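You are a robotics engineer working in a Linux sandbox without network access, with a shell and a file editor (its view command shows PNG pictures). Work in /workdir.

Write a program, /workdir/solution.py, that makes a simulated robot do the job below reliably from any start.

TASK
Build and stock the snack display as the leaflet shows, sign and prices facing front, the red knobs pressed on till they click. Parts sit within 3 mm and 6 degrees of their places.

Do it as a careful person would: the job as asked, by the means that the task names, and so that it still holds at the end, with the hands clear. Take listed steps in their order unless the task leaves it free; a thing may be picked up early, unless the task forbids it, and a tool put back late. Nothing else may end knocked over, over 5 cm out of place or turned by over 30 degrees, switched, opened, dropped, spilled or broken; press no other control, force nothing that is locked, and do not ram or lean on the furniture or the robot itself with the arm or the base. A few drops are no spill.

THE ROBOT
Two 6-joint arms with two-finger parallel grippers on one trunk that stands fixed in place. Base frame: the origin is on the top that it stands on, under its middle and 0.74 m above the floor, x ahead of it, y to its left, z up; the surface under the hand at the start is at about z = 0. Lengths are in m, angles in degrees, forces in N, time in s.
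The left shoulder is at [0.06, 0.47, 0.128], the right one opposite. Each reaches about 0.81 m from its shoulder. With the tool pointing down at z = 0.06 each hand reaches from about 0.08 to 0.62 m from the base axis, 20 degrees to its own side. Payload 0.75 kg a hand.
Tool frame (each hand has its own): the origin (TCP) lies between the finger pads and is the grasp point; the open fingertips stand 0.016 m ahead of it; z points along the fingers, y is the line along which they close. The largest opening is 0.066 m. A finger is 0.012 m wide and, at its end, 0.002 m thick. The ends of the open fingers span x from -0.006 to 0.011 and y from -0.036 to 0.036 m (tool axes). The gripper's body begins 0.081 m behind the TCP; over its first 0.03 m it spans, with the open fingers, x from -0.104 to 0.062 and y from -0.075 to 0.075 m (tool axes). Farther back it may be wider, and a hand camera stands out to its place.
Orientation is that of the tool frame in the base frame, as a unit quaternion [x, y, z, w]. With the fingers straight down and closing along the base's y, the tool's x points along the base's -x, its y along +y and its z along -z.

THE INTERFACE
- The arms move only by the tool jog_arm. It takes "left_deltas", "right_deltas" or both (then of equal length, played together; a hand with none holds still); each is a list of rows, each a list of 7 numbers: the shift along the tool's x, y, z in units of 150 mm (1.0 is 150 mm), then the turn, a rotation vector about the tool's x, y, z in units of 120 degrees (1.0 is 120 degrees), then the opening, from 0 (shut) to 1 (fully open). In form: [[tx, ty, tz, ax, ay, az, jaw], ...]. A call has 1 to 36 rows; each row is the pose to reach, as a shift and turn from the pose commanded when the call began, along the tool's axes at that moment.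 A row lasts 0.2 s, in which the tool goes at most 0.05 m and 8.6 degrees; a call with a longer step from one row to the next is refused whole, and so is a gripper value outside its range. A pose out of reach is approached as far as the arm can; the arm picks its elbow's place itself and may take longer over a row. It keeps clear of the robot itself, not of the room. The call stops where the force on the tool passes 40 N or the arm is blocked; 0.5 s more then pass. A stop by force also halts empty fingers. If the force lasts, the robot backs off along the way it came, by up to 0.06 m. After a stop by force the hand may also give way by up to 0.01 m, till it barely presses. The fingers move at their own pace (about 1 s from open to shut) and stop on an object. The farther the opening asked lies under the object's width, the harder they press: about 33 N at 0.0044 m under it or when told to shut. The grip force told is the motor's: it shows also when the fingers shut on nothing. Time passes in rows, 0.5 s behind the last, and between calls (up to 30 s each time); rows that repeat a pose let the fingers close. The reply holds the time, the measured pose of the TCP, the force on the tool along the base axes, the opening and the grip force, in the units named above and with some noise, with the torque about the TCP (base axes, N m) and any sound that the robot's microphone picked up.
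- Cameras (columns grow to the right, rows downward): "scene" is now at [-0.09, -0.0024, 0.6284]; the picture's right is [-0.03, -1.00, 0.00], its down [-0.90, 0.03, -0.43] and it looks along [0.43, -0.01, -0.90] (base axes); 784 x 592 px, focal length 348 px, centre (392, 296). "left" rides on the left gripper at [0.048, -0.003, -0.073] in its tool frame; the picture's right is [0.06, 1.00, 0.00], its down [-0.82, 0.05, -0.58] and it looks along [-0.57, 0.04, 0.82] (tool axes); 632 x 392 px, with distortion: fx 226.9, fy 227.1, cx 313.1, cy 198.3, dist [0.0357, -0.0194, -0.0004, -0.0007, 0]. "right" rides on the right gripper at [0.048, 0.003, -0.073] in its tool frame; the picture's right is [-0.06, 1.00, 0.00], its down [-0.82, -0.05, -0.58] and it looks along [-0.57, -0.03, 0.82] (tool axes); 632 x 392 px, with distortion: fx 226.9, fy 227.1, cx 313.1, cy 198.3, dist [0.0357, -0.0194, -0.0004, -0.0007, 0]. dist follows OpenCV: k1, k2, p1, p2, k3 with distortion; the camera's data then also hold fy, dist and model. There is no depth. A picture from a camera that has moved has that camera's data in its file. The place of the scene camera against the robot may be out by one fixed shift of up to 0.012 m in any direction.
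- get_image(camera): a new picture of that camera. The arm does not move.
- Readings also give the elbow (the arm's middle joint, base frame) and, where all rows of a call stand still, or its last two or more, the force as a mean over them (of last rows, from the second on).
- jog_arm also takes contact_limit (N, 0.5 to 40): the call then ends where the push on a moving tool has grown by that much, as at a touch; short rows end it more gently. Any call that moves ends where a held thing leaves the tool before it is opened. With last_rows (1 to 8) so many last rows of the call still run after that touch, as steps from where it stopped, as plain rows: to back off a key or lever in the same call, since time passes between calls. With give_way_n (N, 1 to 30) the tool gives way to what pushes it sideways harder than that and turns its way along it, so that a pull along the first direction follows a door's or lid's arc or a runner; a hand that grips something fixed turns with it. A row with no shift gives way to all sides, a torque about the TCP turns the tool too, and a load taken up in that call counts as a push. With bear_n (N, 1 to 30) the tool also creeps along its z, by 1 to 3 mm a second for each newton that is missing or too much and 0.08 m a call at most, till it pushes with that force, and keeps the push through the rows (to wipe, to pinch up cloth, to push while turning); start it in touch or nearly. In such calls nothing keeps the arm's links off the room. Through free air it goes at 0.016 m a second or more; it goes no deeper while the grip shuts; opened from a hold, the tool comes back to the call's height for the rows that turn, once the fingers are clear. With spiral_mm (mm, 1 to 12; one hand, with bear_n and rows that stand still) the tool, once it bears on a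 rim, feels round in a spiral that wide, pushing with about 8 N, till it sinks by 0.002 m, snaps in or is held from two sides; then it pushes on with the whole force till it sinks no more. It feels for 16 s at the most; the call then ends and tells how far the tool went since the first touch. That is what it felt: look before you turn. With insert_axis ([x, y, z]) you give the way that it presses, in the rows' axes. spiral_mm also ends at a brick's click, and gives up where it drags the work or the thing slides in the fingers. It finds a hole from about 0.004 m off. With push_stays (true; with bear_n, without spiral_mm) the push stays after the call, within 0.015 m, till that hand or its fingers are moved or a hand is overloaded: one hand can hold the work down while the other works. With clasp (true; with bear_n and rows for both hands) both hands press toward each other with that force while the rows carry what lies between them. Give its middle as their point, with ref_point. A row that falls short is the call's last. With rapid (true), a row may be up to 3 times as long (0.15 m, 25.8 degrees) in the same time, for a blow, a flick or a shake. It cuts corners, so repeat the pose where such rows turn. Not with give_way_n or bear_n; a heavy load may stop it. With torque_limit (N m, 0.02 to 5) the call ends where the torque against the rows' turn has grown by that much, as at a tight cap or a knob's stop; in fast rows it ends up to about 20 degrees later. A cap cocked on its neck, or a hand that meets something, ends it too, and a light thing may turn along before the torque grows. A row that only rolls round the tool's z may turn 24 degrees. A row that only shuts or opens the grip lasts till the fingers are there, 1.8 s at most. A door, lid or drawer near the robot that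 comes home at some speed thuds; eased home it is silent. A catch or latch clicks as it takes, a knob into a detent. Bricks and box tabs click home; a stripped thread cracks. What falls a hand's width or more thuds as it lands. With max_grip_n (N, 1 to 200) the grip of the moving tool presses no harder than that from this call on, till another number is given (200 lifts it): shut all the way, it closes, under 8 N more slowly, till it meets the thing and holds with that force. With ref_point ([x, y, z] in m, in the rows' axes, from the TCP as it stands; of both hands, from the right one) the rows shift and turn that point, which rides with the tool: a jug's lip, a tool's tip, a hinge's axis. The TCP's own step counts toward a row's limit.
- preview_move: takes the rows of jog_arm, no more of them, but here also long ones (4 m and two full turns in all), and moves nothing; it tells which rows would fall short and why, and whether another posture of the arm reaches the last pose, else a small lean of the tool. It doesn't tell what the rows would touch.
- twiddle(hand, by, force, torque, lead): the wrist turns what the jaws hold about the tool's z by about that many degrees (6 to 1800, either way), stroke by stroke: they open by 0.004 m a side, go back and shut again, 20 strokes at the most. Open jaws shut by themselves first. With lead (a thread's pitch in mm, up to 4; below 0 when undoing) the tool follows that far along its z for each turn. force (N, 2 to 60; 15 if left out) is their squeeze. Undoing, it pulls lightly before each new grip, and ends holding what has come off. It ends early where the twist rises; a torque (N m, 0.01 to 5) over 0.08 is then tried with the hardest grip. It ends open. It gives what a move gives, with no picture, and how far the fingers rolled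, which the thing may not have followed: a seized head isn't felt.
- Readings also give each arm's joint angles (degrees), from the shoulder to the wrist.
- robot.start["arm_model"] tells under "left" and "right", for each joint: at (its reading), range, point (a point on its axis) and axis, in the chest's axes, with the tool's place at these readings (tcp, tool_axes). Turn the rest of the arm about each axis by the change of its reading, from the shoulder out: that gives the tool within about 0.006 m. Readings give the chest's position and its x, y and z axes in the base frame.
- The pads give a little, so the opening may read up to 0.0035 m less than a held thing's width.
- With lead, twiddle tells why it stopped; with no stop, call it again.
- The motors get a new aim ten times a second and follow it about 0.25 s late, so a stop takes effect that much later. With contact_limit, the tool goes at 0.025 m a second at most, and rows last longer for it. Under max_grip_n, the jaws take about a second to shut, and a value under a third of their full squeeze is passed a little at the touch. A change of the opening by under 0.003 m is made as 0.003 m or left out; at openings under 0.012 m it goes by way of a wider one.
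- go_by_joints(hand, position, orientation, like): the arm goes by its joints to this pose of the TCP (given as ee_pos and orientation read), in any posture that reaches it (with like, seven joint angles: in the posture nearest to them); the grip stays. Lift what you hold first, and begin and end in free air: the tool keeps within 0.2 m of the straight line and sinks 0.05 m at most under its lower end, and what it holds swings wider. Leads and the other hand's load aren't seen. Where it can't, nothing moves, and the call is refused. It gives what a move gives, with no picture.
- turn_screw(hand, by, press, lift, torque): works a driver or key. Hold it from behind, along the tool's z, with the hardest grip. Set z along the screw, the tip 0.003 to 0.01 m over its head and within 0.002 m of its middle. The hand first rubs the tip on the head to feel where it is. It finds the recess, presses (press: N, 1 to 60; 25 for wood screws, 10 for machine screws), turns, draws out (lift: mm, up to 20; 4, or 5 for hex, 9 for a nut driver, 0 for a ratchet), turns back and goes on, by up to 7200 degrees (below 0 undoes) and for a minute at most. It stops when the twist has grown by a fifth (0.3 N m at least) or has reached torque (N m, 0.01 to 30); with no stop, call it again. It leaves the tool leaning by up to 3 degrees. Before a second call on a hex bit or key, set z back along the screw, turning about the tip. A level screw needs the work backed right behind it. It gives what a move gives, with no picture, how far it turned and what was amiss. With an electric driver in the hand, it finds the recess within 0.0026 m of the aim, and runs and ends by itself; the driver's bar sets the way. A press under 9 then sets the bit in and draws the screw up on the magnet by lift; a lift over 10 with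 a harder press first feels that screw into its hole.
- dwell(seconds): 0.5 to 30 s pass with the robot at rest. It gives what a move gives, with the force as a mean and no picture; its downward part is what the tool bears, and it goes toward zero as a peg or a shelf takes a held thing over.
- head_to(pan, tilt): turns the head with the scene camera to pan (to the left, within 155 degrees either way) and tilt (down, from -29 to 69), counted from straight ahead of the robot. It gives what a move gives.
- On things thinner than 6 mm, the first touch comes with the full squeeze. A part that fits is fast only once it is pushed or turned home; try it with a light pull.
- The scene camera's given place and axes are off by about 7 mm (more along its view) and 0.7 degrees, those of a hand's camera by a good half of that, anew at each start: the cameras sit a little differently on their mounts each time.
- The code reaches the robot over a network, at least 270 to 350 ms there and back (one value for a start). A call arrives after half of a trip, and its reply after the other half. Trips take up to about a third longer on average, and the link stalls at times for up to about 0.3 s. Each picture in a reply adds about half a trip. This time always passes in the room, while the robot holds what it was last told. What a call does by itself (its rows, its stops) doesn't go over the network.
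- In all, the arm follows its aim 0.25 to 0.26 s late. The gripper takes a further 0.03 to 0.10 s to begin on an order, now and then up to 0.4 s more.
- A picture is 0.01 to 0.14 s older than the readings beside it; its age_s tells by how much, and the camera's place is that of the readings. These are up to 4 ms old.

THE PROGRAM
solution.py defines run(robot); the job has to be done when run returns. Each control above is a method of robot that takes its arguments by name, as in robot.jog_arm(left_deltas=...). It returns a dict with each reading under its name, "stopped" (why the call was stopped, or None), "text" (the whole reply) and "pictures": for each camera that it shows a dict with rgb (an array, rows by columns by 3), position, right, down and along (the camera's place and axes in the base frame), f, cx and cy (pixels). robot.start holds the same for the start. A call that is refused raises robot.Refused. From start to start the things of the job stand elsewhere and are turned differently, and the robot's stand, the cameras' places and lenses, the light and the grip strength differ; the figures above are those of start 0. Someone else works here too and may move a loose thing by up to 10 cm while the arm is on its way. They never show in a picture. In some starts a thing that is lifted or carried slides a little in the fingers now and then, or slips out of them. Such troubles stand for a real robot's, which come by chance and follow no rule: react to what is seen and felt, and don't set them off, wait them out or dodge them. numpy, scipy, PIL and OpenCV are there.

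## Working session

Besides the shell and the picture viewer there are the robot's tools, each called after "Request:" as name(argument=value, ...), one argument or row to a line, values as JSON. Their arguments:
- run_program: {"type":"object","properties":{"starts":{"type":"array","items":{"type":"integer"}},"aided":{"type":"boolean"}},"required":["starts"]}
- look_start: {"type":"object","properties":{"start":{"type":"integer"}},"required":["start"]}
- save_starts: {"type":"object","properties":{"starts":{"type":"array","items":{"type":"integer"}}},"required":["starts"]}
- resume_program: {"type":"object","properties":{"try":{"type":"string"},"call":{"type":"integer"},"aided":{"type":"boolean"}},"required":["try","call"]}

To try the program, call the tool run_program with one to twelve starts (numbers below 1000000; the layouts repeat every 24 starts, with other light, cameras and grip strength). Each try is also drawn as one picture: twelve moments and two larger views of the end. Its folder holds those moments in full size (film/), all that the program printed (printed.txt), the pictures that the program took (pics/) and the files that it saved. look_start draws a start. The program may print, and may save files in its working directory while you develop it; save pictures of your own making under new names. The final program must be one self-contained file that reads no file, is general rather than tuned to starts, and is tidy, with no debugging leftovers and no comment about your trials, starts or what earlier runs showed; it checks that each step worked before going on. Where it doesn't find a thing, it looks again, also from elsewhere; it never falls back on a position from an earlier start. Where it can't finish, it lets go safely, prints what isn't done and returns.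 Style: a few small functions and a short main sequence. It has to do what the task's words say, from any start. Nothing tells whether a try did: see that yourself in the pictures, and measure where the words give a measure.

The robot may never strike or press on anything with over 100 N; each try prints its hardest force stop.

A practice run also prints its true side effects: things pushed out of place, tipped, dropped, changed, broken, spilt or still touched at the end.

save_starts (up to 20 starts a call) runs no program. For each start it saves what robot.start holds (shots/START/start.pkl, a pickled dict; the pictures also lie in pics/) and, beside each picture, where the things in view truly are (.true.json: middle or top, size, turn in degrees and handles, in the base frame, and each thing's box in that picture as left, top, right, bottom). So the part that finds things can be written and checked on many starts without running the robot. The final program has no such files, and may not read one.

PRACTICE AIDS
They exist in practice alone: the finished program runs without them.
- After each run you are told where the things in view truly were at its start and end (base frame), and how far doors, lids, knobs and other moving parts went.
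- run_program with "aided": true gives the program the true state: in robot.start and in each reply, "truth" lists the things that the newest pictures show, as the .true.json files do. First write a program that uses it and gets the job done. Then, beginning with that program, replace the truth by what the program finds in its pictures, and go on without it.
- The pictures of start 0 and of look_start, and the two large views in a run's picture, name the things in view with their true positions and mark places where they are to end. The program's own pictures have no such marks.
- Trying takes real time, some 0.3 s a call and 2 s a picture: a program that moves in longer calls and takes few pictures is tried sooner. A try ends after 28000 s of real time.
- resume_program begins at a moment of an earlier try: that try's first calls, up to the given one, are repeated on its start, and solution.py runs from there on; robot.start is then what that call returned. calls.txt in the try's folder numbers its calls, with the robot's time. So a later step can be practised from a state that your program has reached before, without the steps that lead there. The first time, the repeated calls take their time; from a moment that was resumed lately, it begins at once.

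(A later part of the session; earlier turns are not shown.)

```bash
cd /workdir && cat src/g_arm.py && awk 'length>140 {print FILENAME": "FNR": "length}' src/*.py && grep -n "def cover_robot" -A22 src/*.py
```

```text
# ---------------------------------------------------------------- moving an arm

GENTLE = 6


class Arm:
    """Drives one arm by its joint readings. Each joint trails its aim by some slack, so the aims lead by as much."""

    SLACK = np.array([0.15, 0.9, 0.5, 0.3, 0.33, 0.15]) * DEG

    def __init__(self, robot, world, side):
        self.robot, self.world, self.side, self.tool = robot, world, side, world.tools[side]
        self.aim, self.jaw, self.reply = self.tool.q.copy(), 1.0, robot.start
        self.load, self.grip, self.least, self.clicked, self.barred = None, None, 0.0, False, []

    def jog(self, aims, **options):
        """Plays the aims as rows; returns why the arm stopped short, if it did."""
        while len(aims):
            steps = step_of(inv(forward(self.side, self.aim)) @ forward(self.side, aims[:36]))
            count = np.argmax(np.r_[norm(steps[:, 3:]) > 160 * DEG, True])
            rows = np.c_[steps[:, :3] / 0.15, steps[:, 3:] / (120 * DEG), np.full(len(steps), self.jaw)][:count]
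            self.reply = reply = self.robot.jog_arm(**{f'{self.side}_deltas': rows.tolist()}, **options)
            self.tool.move_to(joints_in(reply, self.side))
            self.world.widths[self.side] = reply[f'{self.side}_width']
            self.clicked |= 'snap' in str(reply.get('heard'))
            reason = reply['stopped'] or next((key for key in reply if 'out of reach' in key), None)
            self.aim, aims = self.tool.q.copy() if reason else aims[count - 1], aims[count:]
            self.feel_load()
            if reason:
                return reason
        return None

    def rows_through(self, aims, pace):
        """Spreads the way through the aims over rows that are short enough."""
        rows = []
        for a, b in zip([self.aim] + aims, aims):
            shares = np.linspace(0, 1, 40)
            T = forward(self.side, a + np.outer(shares, b - a))
            steps = step_of(inv(T[:-1]) @ T[1:])
            walked = np.r_[0, np.cumsum(np.maximum(norm(steps[:, :3]) / 0.046, norm(steps[:, 3:]) / (8 * DEG)) + 1e-9)] / pace
            rows += list(a + np.outer(np.interp(np.linspace(0, walked[-1], 2 + int(walked[-1]))[1:], walked, shares), b - a))
        return np.array(rows)

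    def follow(self, path, pace=1.0, ease=True, free=True, **options):
        """Takes the joints through the readings in path, and leaves them at ease or ready to go on the same way."""
        path = np.vstack([self.tool.q, *path])
        if np.any(path[1:, 2] < CRANK + 3 * DEG):
            raise Trouble(f'the {self.side} arm cannot reach that far')
        ways = (np.diff(path, axis=0) / (0.08 * DEG)).clip(-1, 1)
        aims = path + np.vstack([ways[:1], ways]) * self.SLACK
        aims[:, 0] = aims[:, 0].clip(None, JOINT_HIGH[0] + 1.1 * DEG)
        aims = list(aims)
        reason = self.jog(self.rows_through(aims + [aims[-1], path[-1]] * ease, pace), **options)
        if free and not reason:
            self.aim = self.aim + 0.85 * abs(ways[-1]) * (self.tool.q - path[-1])
        return reason

    def must_follow(self, path, pace=1.0, ease=True):
        reason = self.follow(path, pace, ease)
        if reason:
            self.barred.append(self.tool.q)
            raise Trouble(f'the {self.side} arm fell short ({reason})')

    def line(self, T, step=12 * MM, start=None):
        """The readings along the straight line to a true pose of the tool."""
        here = self.tool.pose() if start is None else start
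        way = step_of(inv(here) @ T)
        count = 1 + int(max(norm(way[:3]) / step, norm(way[3:]) / (4 * DEG)))
        return [self.tool.reading_for(here @ motion(way * k / count)) for k in range(1, count + 1)]

    def approach(self, T, way, within, ease=True):
        """Comes in to a pose along a way, and does so anew while it misses sideways; every move scatters a little."""
        for tries in range(4):
            start = shift(*-way * (1 if tries == 0 else 8 * MM / norm(way))) @ T
            self.must_follow(self.line(start) + self.line(T, start=start), ease=ease)
            miss = self.tool.pose()[:3, 3] - T[:3, 3]
            if norm(np.cross(miss, unit(way))) < within * (1 + 0.2 * tries) and abs(miss @ unit(way)) < 2 * MM:
                return

    def step(self, T, free):
        """One short move that leaves the joints ready to go on the same way."""
        return self.follow([self.tool.reading_for(T)], 0.5, ease=False, free=free)

    def press(self, force, rows=6):
        """Bears straight down for a moment."""
        axis = -forward(self.side, self.aim)[:3, :3].T @ forward(self.side, self.tool.q)[:3, :3] @ self.tool.pose()[Z, :3]
        start, aim = self.tool.q, self.aim
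        self.jog(np.array([aim] * rows), bear_n=force, insert_axis=axis.tolist())
        self.aim = aim + self.tool.q - start

    def route(self):
        return Route(self.world, self.side, self.world.widths[self.side], self.load, self.barred, self.world.floor())

    def travel(self, T):
        """Backs out of where it is, and goes round everything till it stands clear on the way in to a pose."""
        route, goal = self.route(), self.tool.reading_for(T)
        if excess(goal) > 4 * DEG:
            raise Trouble(f'the {self.side} arm cannot reach that far')
        out, back = (route.way_out(q + self.tool.offsets(q)) for q in (self.tool.q, goal))
        self.must_follow([q - self.tool.offsets(q) for q in out[1:] + route.between(out[-1], back[-1])])

    def spread(self, width):
        """Sets the opening of the empty fingers, once they are well clear of everything."""
        before = self.world.widths[self.side]
        if out := self.route().way_out(self.tool.q + self.tool.offsets(self.tool.q))[1:]:
            self.must_follow([q - self.tool.offsets(q) for q in out])
        if self.fingers(width) > width + 5 * MM:
            self.fingers(before)
            raise Trouble(f'the {self.side} fingers have caught on something')

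    def park(self):
        T = shift(0.25, 0.45 * SIDES[self.side], 0.28) @ spin(Y, np.pi)
        if abs(inverse(self.side, T) - self.tool.q).max() > 10 * DEG:
            self.travel(T)

    def rise(self):
        """Lifts the hand over the tallest part, before anything is known of the table."""
        q = self.tool.q.copy()
        while forward(self.side, q)[Z, 3] < 0.28:
            q[1] -= DEG
        self.must_follow([q])

    def fingers(self, width, rise=0.0, **options):
        """Moves the fingers, and returns their opening; a hand that has pressed has to rise meanwhile, or it springs down."""
        self.jaw = width / OPENING
        self.jog(inverse(self.side, shift(z=np.r_[0.5, 1, 1, 1, 1] * rise) @ forward(self.side, self.aim)) if rise else np.array([self.aim] * 2), **options)
        return self.world.widths[self.side]

    def take(self, part, move):
        """Shuts the fingers on a part, which rides on the hand from now on; the pads centre and square it."""
        self.grip = grip = move.grip
        width = self.fingers(0, max_grip_n=GENTLE if part.kind == 'bag' else 200)
        if not max(0.85 * grip.width - 2.5 * MM, 0.3 * MM) < width < grip.width + 3 * MM:
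            part.doubted = True
            raise Trouble(f'the fingers shut on {width / MM:.0f} mm, which is not the {part}')
        if part.kind == 'bag':
            share = round(width / grip.width, 2)
            part.shape = bag(share, 1.02) if grip.width > 40 * MM else bag(1.0, np.clip(share, 0.88, 0.94))
        part.turn(move.pick_turn)
        part.attach(self.tool)
        part.loosen(np.diag(np.square([0.5 * MM, 4 * MM, 0.5 * MM, 3 * DEG, 1 * DEG, 4 * DEG])), self.tool.pose())
        A = adjoint(grip.pose)
        part.pin(self.tool, inv(grip.pose), A @ np.diag(np.square([9 * MM, 0.5 * MM, 9 * MM, 0.7 * DEG, 9 * DEG, 0.7 * DEG])) @ A.T)
        self.load, self.least, self.clicked = part, 0.5 * width, False

    def present_use(self):
        """The grip as the load lies in the fingers now."""
        return Use(self.side, Grip(self.load.kind, inv(self.load.local), self.grip.width, 0), np.eye(4), 0)

    def feel_load(self):
        if self.load and self.world.widths[self.side] < self.least:
            part = self.unload()
            part.known, part.doubted = False, True
            raise Trouble(f'the {part} has slipped out of the fingers')

    def unload(self):
        part, self.load = self.load, None
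        if part:
            part.shape = SHAPES[part.kind]
            part.attach(None)
        return part

    def release(self, play, rise=0.0):
        self.unload()
        self.fingers(opening_for(self.grip.width, play), rise, max_grip_n=200)
        self.aim = self.aim.clip(self.tool.q - 1.2 * self.SLACK, self.tool.q + 1.2 * self.SLACK)

    def settle(self):
        """After a mishap: makes sure of the load, or else opens the fingers."""
        if self.jaw == 0:
            with contextlib.suppress(Trouble):
                self.jog(np.array([self.aim] * 8))
            if not self.load:
                self.release(PICK_PLAY)

    def let_down(self):
        """The last resort: lowers the load till it stands on something, lets go, and draws back."""
        if self.load:
            drop = carry(self.load.pose(), self.load.shape.corners)[:, Z].min()
            self.follow(self.line(shift(z=-drop) @ self.tool.pose()), 0.5, ease=False, free=False, contact_limit=15)
            self.release(PICK_PLAY)
            self.back_off()

    def back_off(self, rise=0.0):
        lifted = shift(z=rise) @ self.tool.pose()
        self.must_follow(self.line(lifted) * bool(rise) + self.line(lifted @ shift(z=-self.grip.back), start=lifted))


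def joints_in(reply, side):
    return inverse(side, pose(Rotation.from_quat(reply[f'{side}_orientation']), reply[f'{side}_ee_pos']))
src/b_parts.py: 95: 147
src/b_parts.py: 118: 141
src/e_world.py: 15: 156
src/e_world.py: 138: 141
src/e_world.py: 299: 150
src/e_world.py: 337: 141
src/e_world.py: 343: 142
src/e_world.py: 380: 142
src/f_plan.py: 26: 141
src/f_plan.py: 37: 149
src/f_plan.py: 38: 144
src/f_plan.py: 75: 150
src/f_plan.py: 159: 150
src/f_plan.py: 162: 150
src/f_plan.py: 171: 143
src/f_plan.py: 210: 146
src/f_plan.py: 276: 158
src/f_plan.py: 318: 144
src/f_plan.py: 378: 143
src/g_arm.py: 128: 156
src/h_job.py: 163: 149
src/e_world.py:97:    def cover_robot(self, picture):
src/e_world.py-98-        """Marks the pixels of the scene picture that the robot may fill."""
src/e_world.py-99-        M = inv(picture.camera.pose())
src/e_world.py-100-        for side, tool in self.tools.items():
src/e_world.py-101-            middles, radii = arm_balls(side, tool.q, self.widths[side])
src/e_world.py-102-            for seen, radius in zip(carry(M, middles), radii):
src/e_world.py-103-                if seen[Z] > 0.1:
src/e_world.py-104-                    cv2.circle(picture.covered, picture.project(seen).astype(int), int(picture.focal * (radius + 0.012) / seen[Z]), 1, -1)
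src/e_world.py-105-        for x, y, z, dx, dy, dz, radius in np.delete(BODY_BLOCKS, 1, 0):
src/e_world.py-106-            corners = faces_of(prism(rect(2 * dx, 2 * dy, x, y, radius) / MM, 0, 2 * dz / MM))[0].reshape(-1, 3)
src/e_world.py-107-            cv2.fillConvexPoly(picture.covered, cv2.convexHull(picture.project(carry(M, corners)).astype(np.int32)), 1)
src/e_world.py-108-
src/e_world.py-109-    def screens(self, picture, part, reach=0.4):
src/e_world.py-110-        """The convex solids that may stand between the camera and a part."""
src/e_world.py-111-        C, found = picture.camera.pose(), []
src/e_world.py-112-        for other in self.known([part]):
src/e_world.py-113-            N = inv(other.pose()) @ C
src/e_world.py-114-            if norm(other.middle() - part.middle()) < reach:
src/e_world.py-115-                axes = np.vstack([np.eye(3), -np.eye(3)])
src/e_world.py-116-                found += [(np.c_[axes, axes @ b[:3] + np.tile(b[3:6], 2)], N, -0.4 * MM) for b in other.shape.blocks]
src/e_world.py-117-        tool = picture.camera.parent
src/e_world.py-118-        if tool:
src/e_world.py-119-            found += [(planes, picture.camera.local, 0.7 * MM) for planes in fingers(self.widths[tool.side], True).planes]
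```

```bash
cd /workdir && cat src/h_job.py
```

```text
# ---------------------------------------------------------------- the job

class Seat:
    """Where a part goes in. Its mouth lies amid one or two points (mm) of the parts that bear it; it sinks by depth from there."""

    def __init__(self, name, kind, bearers, depth, colour=None):
        self.name, self.kind, self.bearers, self.depth, self.colour = name, kind, bearers, depth * MM, colour
        self.part = None

    def points(self):
        return np.array([carry(seat.part.pose(), np.array([point]) * MM)[0] for seat, point in self.bearers])

    def mouth(self, world):
        points, T = self.points(), world.plinth.pose()
        along = T[:3, :3].T @ (points[-1] - points[0])
        T[:3, 3] = points.mean(0)
        return T @ spin(Z, np.arctan2(along[Y], along[X] + 1e-9))

    def ready(self):
        return not self.part and all(seat.part for seat, _ in self.bearers)

    def takes(self, part):
        return part.kind == self.kind and self.colour in (None, part.colour) and not part.seated

    def home(self, world):
        return self.mouth(world) @ shift(z=-self.depth)

    def fill(self, world, part):
        part.reset(world.plinth, inv(world.plinth.pose()) @ self.home(world), doubt(0.4, 0.4, 0.3, 0.5))
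        part.seated, part.missed, self.part = True, 0, part


def leaflet_steps(world):
    """The seats, in the order of the leaflet."""
    plinth, hands = Seat('plinth', 'plinth', [], 0), {'left': -1, 'right': 1}
    plinth.part = world.plinth
    masts = [Seat(f'{name} mast', 'mast', [(plinth, (s * MAST_X, MAST_Y, PLATE))], SOCKET) for name, s in hands.items()]
    header = Seat('header', 'header', [(mast, (0, 0, 208)) for mast in masts], 67)
    knobs = [Seat(f'{name} knob', 'knob', [(mast, (0, 0, 208))], 10) for name, mast in zip(hands, masts)]
    risers = [Seat(f'{name} riser', 'riser', [(plinth, (s * PEG_X, REAR_ROW, 36))], 14) for name, s in hands.items()]
    shelves = {'lower': Seat('lower shelf', 'shelf', [(plinth, (s * PEG_X, FRONT_ROW, 36)) for s in (-1, 1)], 14),
               'upper': Seat('upper shelf', 'shelf', [(riser, (0, 0, 54)) for riser in risers], 14)}
    bags = [Seat(f'{row} {colour} bag', 'bag', [(shelves[row], (COLUMNS[colour] + s * 26, 0, 24)) for s in (-1, 1)], 16, colour)
            for row in ('upper', 'lower') for colour in ('green', 'pink', 'blue')]
    tags = [Seat(f'{colour} tag', 'tag', [(plinth, (x, TAG_ROW, PLATE))], 12, colour) for colour, x in COLUMNS.items()]
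    return masts + [header] + knobs + risers + list(shelves.values()) + bags + tags


DOWN, AWKWARD, CLEAR, OFTEN = -np.eye(3)[Z], 8, 0.5, 3
LOOKOUTS = np.array([(x, y, 0.02) for x in (0.1, 0.3, 0.52) for y in (-0.38, -0.13, 0.13, 0.38)])


def choose(world, seat):
    """The part for a seat, and its next move."""
    moves, trouble = [], Trouble(f'no {seat.kind} is to be seen')
    for part in filter(seat.takes, world.known()):
        try:
            moves.append((part, plan_move(world, part, seat.home(world), seat.depth + 8 * MM)))
        except Trouble as error:
            trouble = error
    if not moves:
        raise trouble
    return min(moves, key=lambda entry: entry[1].cost)


def clear_spot(world, seat):
    """Returns a loose part that stands where the one for a seat would change hands, with a move that gets it out of the way."""
    bare, same_seat = copy.deepcopy((world, seat))
    for part in bare.loose():
        part.known = part is bare.plinth or same_seat.takes(part)
    move = choose(bare, same_seat)[1]
    if move.spot is None or move.cost > FAR_FETCHED:
        return None
    return move_away(world, neighbours(world, move.spot[:3, 3], list(filter(seat.takes, world.parts))), move.spot[:3, 3])


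def next_move(world, seat):
    """Where the parts for a seat are hemmed in, or have no spot to change hands at, another has to be moved first."""
    clearings = [make_room(world, part) for part in filter(seat.takes, world.known())]
    if clearings and all(clearings):
        return clearings[0]
    part, move = choose(world, seat)
    return (move.cost > FAR_FETCHED and clear_spot(world, seat)) or (part, move)


def foresee(world, seats):
    """Builds in thought. Returns a part that the display would be in the way of by its turn, with a move that prevents it."""
    future, seats = copy.deepcopy((world, seats))
    for seat in seats:
        waiting = list(filter(seat.takes, future.known()))
        if not (waiting and seat.ready()):
            continue
        part, cost = waiting[0], np.inf
        with contextlib.suppress(Trouble):
            part, move = choose(future, seat)
            cost = move.cost
        if cost > AWKWARD:
            with contextlib.suppress(Trouble):
                real = world.parts[future.parts.index(part)]
                early = plan_move(world, real, seat.home(future), seat.depth + 8 * MM, Room.of(future, [part]))
                if early.cost < min(cost - 2, FAR_FETCHED):
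                    return real, early
        part.local, part.seated, seat.part = seat.home(future), True, part
    return None


def sits(part, home):
    """A seat holds a part from all sides, so what tells most is whether it has gone down."""
    off, tilt = carry(inv(home), part.middle()[None])[0] - part.shape.middle, step_of(inv(home) @ part.pose())[3:]
    return -15 * MM < off[Z] < 4 * MM and norm(off[:2]) < 5 * MM and norm(tilt[:2 + bool(part.shape.turns)]) < 8 * DEG


class Insertion:
    """Rolls a held part into its seat; where it stands on the rim, lifts it and tries again a little aside, or from another side."""

    def __init__(self, job, arm, seat, turn):
        self.job, self.world, self.arm, self.part, self.seat, self.turn = job, job.world, arm, arm.load, seat, turn
        self.supports = list(dict.fromkeys([self.world.plinth] + [bearer.part for bearer, _ in seat.bearers]))
        self.aside, self.give = np.eye(4), 2 * MM * (self.part.kind == 'bag')
        self.way = self.entries()[0]

    def entries(self):
        """The ways in for the part as it lies in the fingers now."""
        arm, T = self.arm, self.place(shift(z=-self.seat.depth))
        palm, pads = arm_gaps(Room.of(self.world, [self.part]), arm.side, inverse(arm.side, T), arm.grip.width)
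        swung = np.any(abs(step_of(arm.grip.pose @ self.part.local)[3:]) > np.array([20, 20, 9]) * DEG)
        if swung or palm < -MM or pads < -3 * MM or excess(readings(self.world, arm.side, T)) > DEG:
            raise Trouble(f'the {self.part} has shifted in the fingers')
        return best_entries(self.world, arm.side, self.part, arm.grip.width, self.place)

    def place(self, T):
        """The pose of the hand that holds the part at T over the mouth."""
        return self.seat.mouth(self.world) @ self.aside @ T @ self.turn @ inv(self.part.local)

    def where(self):
        return step_of(inv(self.seat.mouth(self.world) @ self.aside) @ self.part.pose() @ inv(self.turn))

    def slant(self):
        """How much higher than its middle one end of a long part is."""
        return abs(self.where()[4]) * norm(np.ptp(self.seat.points(), axis=0)) / 2

    def height(self):
        """How far the highest point of the part's foot is over the mouth."""
        off, (half_x, half_y) = self.where(), TIPS[self.part.kind][:2]
        return off[Z] + abs(off[3]) * half_y * MM + max(abs(off[4]) * half_x * MM, self.slant())

    def look(self):
        verdicts = self.job.look(self.arm, self.part, *self.supports)
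        if {verdicts.get(support) for support in self.supports} - {None} == {False} and self.where()[Z] > 0:
            before = self.seat.points()
            self.job.glance()
            if norm(self.seat.points() - before).max() > 8 * MM:
                raise Trouble(f'the place for the {self.part} is not where it was')

    def come_over(self):
        """Stops nearby, where the load and the fingers hide least of the seat."""
        arm, world, T = self.arm, self.world, self.place(shift(z=10 * MM) @ self.way[0])
        route, best = Route(world, arm.side, arm.grip.width, self.part), (-1, T)
        for offset in [np.zeros(3)] + [np.r_[at, z] * MM for z in (5, 35) for radius in (22, 45) for at in disc(radius, corners=8)]:
            poses = shift(*np.outer([1, 0.6, 0.3], offset).T) @ T
            if within_limits(readings(world, arm.side, poses)).all() and np.all(route.gaps(inverse(arm.side, poses)).T > [15 * MM, 10 * MM, 6 * MM]):
                sight = np.sqrt(world.sight(arm.side, poses[0], self.supports, self.seat.points())).sum() / (1 + 4 * norm(offset))
                best = max(best, (sight, poses[0]), key=lambda option: option[0])
        arm.travel(best[1])
        self.look()

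    def line_up(self, extra=0.0):
        """Comes down to the mouth the way the entry goes on, which takes up the joints' slack."""
        arm, lift = self.arm, shift(z=max(0, 6 * MM + extra - self.where()[Z])) @ self.arm.tool.pose()
        first, second = (self.place(shift(z=extra) @ T) for T in self.way[:2])
        arm.must_follow(arm.line(lift, 5 * MM) + arm.line(first, start=lift) + [arm.tool.reading_for(second)], 0.6, ease=False)
        if not extra:
            self.look()
        return norm(self.where()[:3] - self.way[1, :3, 3]) < 2.2 * MM

    def roll_in(self):
        """Tells whether the part has dipped into the mouth; a soft bag seems to do so a little even on the rim."""
        for k, station in enumerate(self.way[2:], 2):
            if self.arm.step(self.place(station), free=k == 2) or self.where()[Z] > max(station[Z, 3] + 5 * MM, -1.5 * MM):
                break
        self.look()
        return self.height() < -3.5 * MM - self.give and norm(self.where()[:2]) < 5 * MM and self.slant() < 1.5 * MM

    def sink(self):
        """Goes down in stages for as long as the part is seen to follow; the last bit it falls by itself."""
        self.aside, depth = np.eye(4), self.seat.depth
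        for stage in range(5):
            before = self.height()
            goal = max(before - (12 + 30 * stage) * MM, -depth - MM)
            self.arm.follow(self.arm.line(self.place(shift(z=goal))), 0.7, ease=False, free=False, contact_limit=25)
            self.look()
            stuck = norm(self.where()[3:5]) > 8 * DEG or self.slant() > 4 * MM or (stage and self.height() > before - 1.5 * MM)
            if stuck or self.height() < 4.5 * MM - depth:
                break
        return self.height() < -min(depth / 2, 12 * MM) - self.give and norm(self.where()[:2]) < 5 * MM and self.slant() < 4 * MM

    def level(self):
        """A part that is in with one end only is wedged there, and would take its bearer along if it were lifted so."""
        if self.slant() > 1.5 * MM:
            self.arm.follow(self.arm.line(self.place(shift(z=self.height()))), 0.5, free=False)

    def click(self):
        """Presses harder and harder till the click is heard, and eases off."""
        for force in (14, 20, 26, 32):
            if not self.arm.clicked:
                self.arm.press(force)
        self.arm.press(1, 20)
        if not self.arm.clicked:
            self.look()
        return self.arm.clicked or self.where()[Z] < -9 * MM

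    def run(self):
        self.come_over()
        for attempt in range(8):
            ways = self.entries()
            self.way = ways[attempt // 2 % len(ways)]
            self.line_up(8 * MM)
            self.aside = shift(*RANDOM.normal(0, 0.25 * MM * min(attempt, 5), 3) * [1, 1, 0.6])
            any(self.line_up() for _ in range(3))
            hooked = self.roll_in()
            if (hooked or self.arm.clicked) and self.click() if self.part.kind == 'knob' else hooked and self.sink():
                return
            self.level()
        raise Trouble(f'the {self.part} does not go in')


class Job:
    def __init__(self, robot):
        self.robot, start = robot, robot.start
        self.world = World({side: joints_in(start, side) for side in SIDES}, start['pictures'])
        self.arms = {side: Arm(robot, self.world, side) for side in SIDES}
        self.seats, self.upset = leaflet_steps(self.world), False
        self.sign = next(seat for seat in self.seats if seat.kind == 'header')
        for side in SIDES:
            self.world.align_camera(self.world.picture(side, start['pictures'][side]))

    def snap(self, camera):
        return self.world.picture(camera, self.robot.get_image(camera=camera)['pictures'][camera])

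    def look(self, arm, *subjects):
        """Takes a picture from a hand, and tells which of the subjects are where they are thought to be."""
        for part in subjects:
            if part is arm.load:
                part.loosen(SLIP / 64, arm.tool.pose())
            else:
                part.loosen(doubt(0.3, 0.15, 0.15, 0.2) if part.parent else doubt(0.3, 0, 0, 0.2), shift(*part.middle()))
        return self.world.track(self.snap(arm.side), subjects)

    def check(self, arm, part):
        if self.look(arm, part).get(part) is False:
            part.doubted = True
            raise Trouble(f'the {part} is not where it was')

    def glance(self):
        """Checks the loose parts with the scene camera, and finds those that have moved."""
        world, picture = self.world, self.snap('scene')
        for part in world.loose():
            part.loosen(doubt(0.5, 0, 0, 0.3), shift(*part.middle()))
        verdicts = world.track(picture, world.loose())
        for part in world.parts:
            if not part.parent and not verdicts.get(part) and (part in verdicts or not part.known):
                detect(world, picture, part)
            if part is world.plinth and not world.leaflet:
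                world.leaflet, world.wall = find_leaflet(world, picture), find_wall(picture)
        return picture

    def survey(self):
        for arm in self.arms.values():
            arm.park()
        self.glance()

    def views(self, target, count, sides=()):
        """Takes a hand to views of a point, one after the other; the nearer hand goes first."""
        for side in sorted(SIDES, key=lambda side: norm(shoulder(side) - target)):
            for T in viewpoints(self.world, side, target, count, sides):
                arm = self.use(side)
                arm.travel(T)
                yield arm

    def spy(self, part, target, count):
        """Looks for a part from some views of a point, and tells whether the last of them shows it clearly and from near."""
        clear = False
        for arm in itertools.islice(self.views(target, count), count):
            picture = self.snap(arm.side)
            mark = self.world.track(picture, [part]).get(part) or 0
            mark = detect(self.world, picture, part, max(0.45, mark + 0.03)) or mark
            clear = mark > CLEAR and norm(part.middle() - arm.tool.pose()[:3, 3]) < 0.26 + self.world.floor()
        return clear

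    def search(self, part):
        """Looks from a hand where a part was seen last, and then all over the table; a fallen part is looked at from more sides."""
        last = part.middle() * [1, 1, 0.2]
        for target in [last, last] + sorted(LOOKOUTS, key=lambda lookout: norm(lookout - last)):
            if self.spy(part, target, 1) and (not fallen(part) or self.spy(part, part.middle(), 3)):
                part.doubted, part.searches = False, 0
                return
        part.known, part.doubted, part.searches = False, True, part.searches + 1
        raise Trouble(f'the {part} is not to be found')

    def read_print(self, part):
        """Either face tells which is the front; only the front tells which way is up."""
        views = self.views(part.middle(), 2, [part.pose()[:3, Y], -part.pose()[:3, Y]])
        while part.print_votes < 1 and (arm := next(views, None)):
            self.check(arm, part)
        if part.print_votes < 0.3:
            part.doubted = True
            raise Trouble(f'the print on the {part} is not to be seen')
        views = self.views(part.middle(), 1, [-part.pose()[:3, Y]])
        while part.maybe_inverted and part.pose()[Z, Y] < 0.5 and (arm := next(views, None)):
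            self.check(arm, part)

    def begin(self):
        """Finds all parts, and looks at the plinth from several sides, which tells how the arms' readings are off."""
        for arm in self.arms.values():
            arm.rise()
        self.robot.head_to(pan=0, tilt=58)
        self.survey()
        if not self.world.plinth.known:
            raise Trouble('the plinth is not to be seen')
        for arm in self.views(self.world.plinth.middle(), 3):
            self.check(arm, self.world.plinth)
        self.find_all()

    def find_all(self):
        """Searches for the parts that are in doubt or unseen, the tallest first."""
        for part in sorted(self.world.parts, key=lambda part: -part.shape.middle[Z]):
            if not part.parent and (part.doubted or not part.known) and part.searches < 2:
                with contextlib.suppress(Trouble):
                    self.search(part)

    def use(self, side):
        """Gets the other arm out of the way of this one."""
        self.arms['left' if side == 'right' else 'right'].park()
        return self.arms[side]

    def grasp(self, arm, part, move):
        def hand(back=0.0):
            return part.pose() @ move.pick_turn @ move.grip.pose @ shift(z=-back)

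        before = part.pose()
        part.tried[arm.side, move.grip] += 1
        arm.spread(opening_for(move.grip.width, PICK_PLAY))
        arm.travel(hand(move.grip.back))
        self.check(arm, part)
        if norm(step_of(inv(before) @ part.pose())[3:]) > 25 * DEG and part.shape.turns:
            raise Trouble(f'the {part} is turned another way')
        if norm(arm.tool.pose()[:3, 3] - hand(move.grip.back)[:3, 3]) > 25 * MM:
            arm.must_follow(arm.line(hand(move.grip.back)))
            self.check(arm, part)
        arm.approach(hand(), hand()[:3, Z] * move.grip.back, 1.8 * MM)
        arm.take(part, move)

    def pick(self, arm, part, move):
        self.grasp(arm, part, move)
        arm.must_follow(arm.line(shift(z=LIFT * (2.2 if part.pose()[Z, 3] > 0.14 else 1)) @ arm.tool.pose()))
        self.look(arm, part)

    def set_down(self, arm, move):
        """Leaves the load at a spot on the table."""
        def over(height):
            return shift(z=height) @ move.spot @ move.put_turn @ inv(part.local)

        part = arm.load
        arm.travel(over(LIFT))
        self.look(arm, part)
        arm.approach(over(3 * MM), DOWN * 15 * MM, 4 * MM, ease=False)
        arm.step(over(-2 * MM), free=False)
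        arm.release(PICK_PLAY)
        part.turn(inv(move.put_turn))
        part.loosen(doubt(1.5, 1.5, 3, 2))
        T = shift(z=-carry(move.spot, part.shape.corners)[:, Z].min()) @ move.spot
        A = adjoint(inv(T) @ shift(*part.middle()))
        part.pin(None, T, A @ doubt(50, 0.2, 0.15, 50) @ A.T)
        arm.back_off()
        self.check(arm, part)

    def shift_part(self, part, move):
        arm = self.use(move.side)
        self.pick(arm, part, move)
        self.set_down(arm, move)
        part.tried[arm.side, move.grip] -= 1

    def insert(self, arm, seat, turn):
        """Brings the load into its seat; one that leaves the fingers right there may have fallen in."""
        part = arm.load
        try:
            Insertion(self, arm, seat, turn).run()
        except Trouble:
            if arm.load or norm(part.pose()[:3, 3] - seat.home(self.world)[:3, 3]) > seat.depth + 15 * MM:
                raise
            part.known, part.doubted = True, False
        self.leave(arm, part, seat)

    def leave(self, arm, part, seat):
        """Lets go of a part in its seat, and checks that it sits there; a knob's click is proof of that."""
        pressed, level = part.kind == 'knob', (seat.home(self.world) @ arm.grip.pose)[Z, 3]
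        arm.release(widest_play(self.world, arm.side, part, arm.grip), 8 * MM * pressed)
        seat.fill(self.world, part)
        part.missed = OFTEN
        arm.back_off(max(0, level + 10 * MM - arm.tool.pose()[Z, 3]) * pressed)
        if not (arm.clicked and pressed):
            self.verify(seat, arm)

    def verify(self, seat, *arms):
        """Looks at a seat, from up to three sides, till its part is plain to see; one that does not sit there counts as loose again."""
        world, part, amiss = self.world, seat.part, False
        for leeway, arm in zip((1, 4, 7), itertools.chain(arms, self.views(part.middle(), 3))):
            part.loosen(doubt(leeway, 6, 1.5 if part.kind == 'mast' else 2 * leeway, 1 + leeway))
            part.missed = 1
            verdict = self.look(arm, part, world.plinth).get(part)
            if verdict is not None and not (verdict and sits(part, seat.home(world))):
                amiss = True
            elif not part.missed:
                break
        if amiss and (part.missed or not sits(part, seat.home(world))):
            part.attach(None)
            part.seated, part.doubted, seat.part = False, True, None
            raise Trouble(f'the {part} does not sit in its place')
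        seat.fill(world, part)

    def recheck(self, misses):
        """Goes to see a seated part that pictures have missed so often; one that bears another, or is locked, must be there."""
        bearers = [bearer for seat in self.seats if seat.part for bearer, _ in seat.bearers]
        for seat in self.seats:
            if seat.part and seat.part.missed >= misses and seat not in bearers and seat.kind not in ('header', 'knob'):
                self.verify(seat)

    def leans(self, picture):
        """Whether the masts have rocked over in their sockets with the header on them; they do not come back by themselves."""
        world, header = self.world, self.sign.part
        header.loosen(np.diag([0, 0, 0, (4 * DEG) ** 2, 0, 0]), world.plinth.pose() @ shift(y=MAST_Y * MM, z=(PLATE - SOCKET) * MM))
        if world.confirm(picture, header) and not sits(header, self.sign.home(world)):
            return True
        self.sign.fill(world, header)
        return False

    def review(self):
        """Glances over the table; a sign that leans is taken by the header and drawn upright."""
        world, header = self.world, self.sign.part
        for _ in range(4):
            picture = self.glance()
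            if not (header and self.leans(picture)):
                return
            take = cheapest(ways_to_take(world, Room.of(world, [header]), header))
            arm = self.use(take.side)
            self.grasp(arm, header, Move(take.cost, take, take))
            with contextlib.suppress(Trouble):
                arm.follow(arm.line(self.sign.home(world) @ inv(header.local), 5 * MM), 0.5, contact_limit=25)
            arm.release(PICK_PLAY)
            self.sign.fill(world, header)
            arm.back_off()
            arm.park()
        raise Trouble('the sign stays leaning')

    def prepare(self):
        """Moves those parts beforehand that the display would be in the way of."""
        for part in self.world.loose():
            if part.kind in PRINTS:
                self.read_print(part)
        for _ in range(8):
            if not (early := foresee(self.world, self.seats)):
                return
            self.shift_part(*early)
            self.glance()

    def install(self, seat):
        """Brings a part to a seat, setting it down to grip it anew as often as that takes."""
        world = self.world
        if not any(map(seat.takes, world.known())):
            self.search(next(filter(seat.takes, world.parts)))
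        for part in filter(seat.takes, world.known()):
            if seat.kind != 'knob' and not part.doubted and sits(part, seat.home(world)):
                seat.fill(world, part)
                return self.verify(seat)
        for _ in range(8):
            if seat.kind in PRINTS:
                self.read_print(next(filter(seat.takes, world.known())))
            part, move = next_move(world, seat)
            if move.spot is None:
                arm = self.use(move.side)
                self.pick(arm, part, move)
                return self.insert(arm, seat, move.put_turn)
            self.shift_part(part, move)
        raise Trouble(f'the {seat.kind} does not get nearer to its place')

    def empty_seats(self):
        return [seat for seat in self.seats if not seat.part]

    def advance(self):
        """Checks what stands, and fills the first empty seat; after the last, checks everything once more."""
        self.review()
        self.recheck(OFTEN)
        for seat in self.empty_seats()[:1]:
            self.install(seat)
        if not self.empty_seats():
            self.survey()
            self.recheck(1)

    def recover(self):
        """Empties the hands, and finds out anew where everything is."""
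        for arm in self.arms.values():
            arm.settle()
        self.glance()
        self.survey()
        for arm in self.arms.values():
            if arm.load:
                self.set_down(arm, plan_riddance(self.world, arm.load, arm.present_use()))
        self.find_all()

    def persist(self, step, *arguments, tries=4):
        """Tries a step till it works, and tells whether it did."""
        for _ in range(tries):
            try:
                if self.upset:
                    self.recover()
                    self.upset = False
                step(*arguments)
                return True
            except (Trouble, self.robot.Refused, ValueError, ArithmeticError) as trouble:
                print(f'Trouble: {trouble}')
                self.upset = True
        return False

    def build(self):
        for _ in range(2 * len(self.seats)):
            if self.world.rearranged:
                self.persist(self.prepare)
                self.world.rearranged = False
            if not (self.persist(self.advance, tries=10) and self.empty_seats()):
                return

    def finish(self):
        """Leaves the hands empty and clear, and tells what is not done."""
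        if not self.persist(self.survey):
            for arm in self.arms.values():
                with contextlib.suppress(Trouble, self.robot.Refused):
                    arm.let_down()
        upright = self.persist(self.review)
        missing = [seat.name for seat in self.seats if not seat.part or (seat is self.sign and not upright)]
        print('Not in place: ' + ', '.join(missing) if missing else 'The display is built and stocked.')


def run(robot):
    job = Job(robot)
    if job.persist(job.begin):
        job.build()
    job.finish()
```

```bash
cd /workdir && for f in src/*.py; do awk -v f=$f 'length>140 {print f":"FNR": "$0}' $f; done; cat exp/ed.py
```

```text
src/b_parts.py:95:                     [(disc(12.6, s * MAST_X, MAST_Y), PLATE) for s in (-1, 1)] + [(rect(37.2, 15.2, x, TAG_ROW), PLATE) for x in COLUMNS.values()],
src/b_parts.py:118:     shape = Shape([[(rect(b - a, outer - inner, (a + b) / 2, s * (width / MM + inner + outer) / 2), z) for a, b, inner, outer, z in sections]
src/e_world.py:15:                        + [b for s in (-1, 1) for b in (post(101, 0, 75, 60, s * 470), post(70, 0, 165, 60, s * 470), block(160, 110, 0, 60, -70, s * 470))])
src/e_world.py:138:         """Allows that the part has slid, in the fingers or on the table, or that the hand is off, where that makes for a much better fit."""
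src/e_world.py:299:         if all(norm(carry(T, shape.middle[None]) - carry(U, shape.middle[None])) > 0.018 or norm(step_of(inv(U) @ T)[3:]) > 25 * DEG for U in chosen):
src/e_world.py:337:         for T in likely_poses(picture, evidence + (picture.tint(part.colour) - picture.tint('table')).clip(None, 0), part.shape, rest, grid):
src/e_world.py:343:     _, labels, sizes, middles = cv2.connectedComponentsWithStats(cv2.morphologyEx(np.uint8(evidence > 0.5), cv2.MORPH_CLOSE, np.ones((7, 7))))
src/e_world.py:380:     return shift(*middle[0, :2], 0 if part is world.plinth else ground(world, middle)[0]) @ spin(Z, np.arctan2(turn[Y, X], turn[X, X])) @ rest
src/f_plan.py:26:              width * MM, cost + ((lean - best) / 50) ** 2 + 3 * (lean >= blind)) for x, z in spots for heading in headings for lean in leans]
src/f_plan.py:37:     'header': hold(6, [(0, 40)], 0, [0, 180], LEANS) + hold(6, both(35, 40), 0, [0, 180], LEANS, 0.3) + hold(6, both(65, 40), 0, [0, 180], LEANS, 1),
src/f_plan.py:38:     'knob': hold(27, [(0, 18.5)], 3, [0], range(-30, 61, 10), best=-10, blind=10) + hold(27, [(0, 18.5)], 3, [0], (-60, -50, -40), 3, best=-10),
src/f_plan.py:75:         placed += [(part.pose(), b - np.r_[0, 0, 0, give, give, 0, 0] * (part.kind == 'bag')) for part in world.known(but) for b in part.shape.blocks]
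src/f_plan.py:159: # The half sizes of what enters (mm), how far the part is tipped about y and x as it does, and how far it keeps off the wall (mm; below 0 over a pin).
src/f_plan.py:162:         'riser': (3, 3, 10 * np.array(ROUND), -0.5), 'shelf': (3, 3, [(0, 9)], -0.5), 'bag': (26, 13, [(5, 11)], 1.8), 'tag': (18, 7, [(7, 15)], 1.5)}
src/f_plan.py:171:     aside = margin * np.interp(HEIGHTS, [-9, -4, 0, 4.5, 9], [0, 0.8, -1, -2.5, -2.5])[:, None] * (np.sign if boxy else unit)(np.array([x, y]))
src/f_plan.py:210:     return sum(count * np.exp(-norm(step_of(inv(failed.pose) @ grip.pose)) / 0.3) for (hand, failed), count in part.tried.items() if hand == side)
src/f_plan.py:276:             rated = [(uses[i], rate(world, room, part, spots[k], uses[i].side, uses[i].grip)) for i in np.argsort(costs[:, k] + RANDOM.random(len(uses)))[:7]]
src/f_plan.py:318:     distances = {part: norm(carry(part.pose(), part.shape.outline) - point).min() for part in world.loose() if part not in (world.plinth, *but)}
src/f_plan.py:378:             gaps, heights = np.minimum(gaps, self.room.gaps(points).min(1)), np.minimum(heights, points[..., Z].min(1) + min(self.floor, 0.03))
src/g_arm.py:128:         self.jog(inverse(self.side, shift(z=np.r_[0.5, 1, 1, 1, 1] * rise) @ forward(self.side, self.aim)) if rise else np.array([self.aim] * 2), **options)
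src/h_job.py:163:             if within_limits(readings(world, arm.side, poses)).all() and np.all(route.gaps(inverse(arm.side, poses)).T > [15 * MM, 10 * MM, 6 * MM]):
def sub(f, a, b, n=1):
    f='/workdir/'+f; s=open(f).read(); assert s.count(a)>=1, (f,a[:70]); assert n==0 or s.count(a)==n, (f,a[:70],s.count(a)); open(f,'w').write(s.replace(a,b))
A,B,C,V,W,F,G,H=['src/'+n+'.py' for n in 'a_geometry b_parts c_belief d_vision e_world f_plan g_arm h_job'.split()]
```

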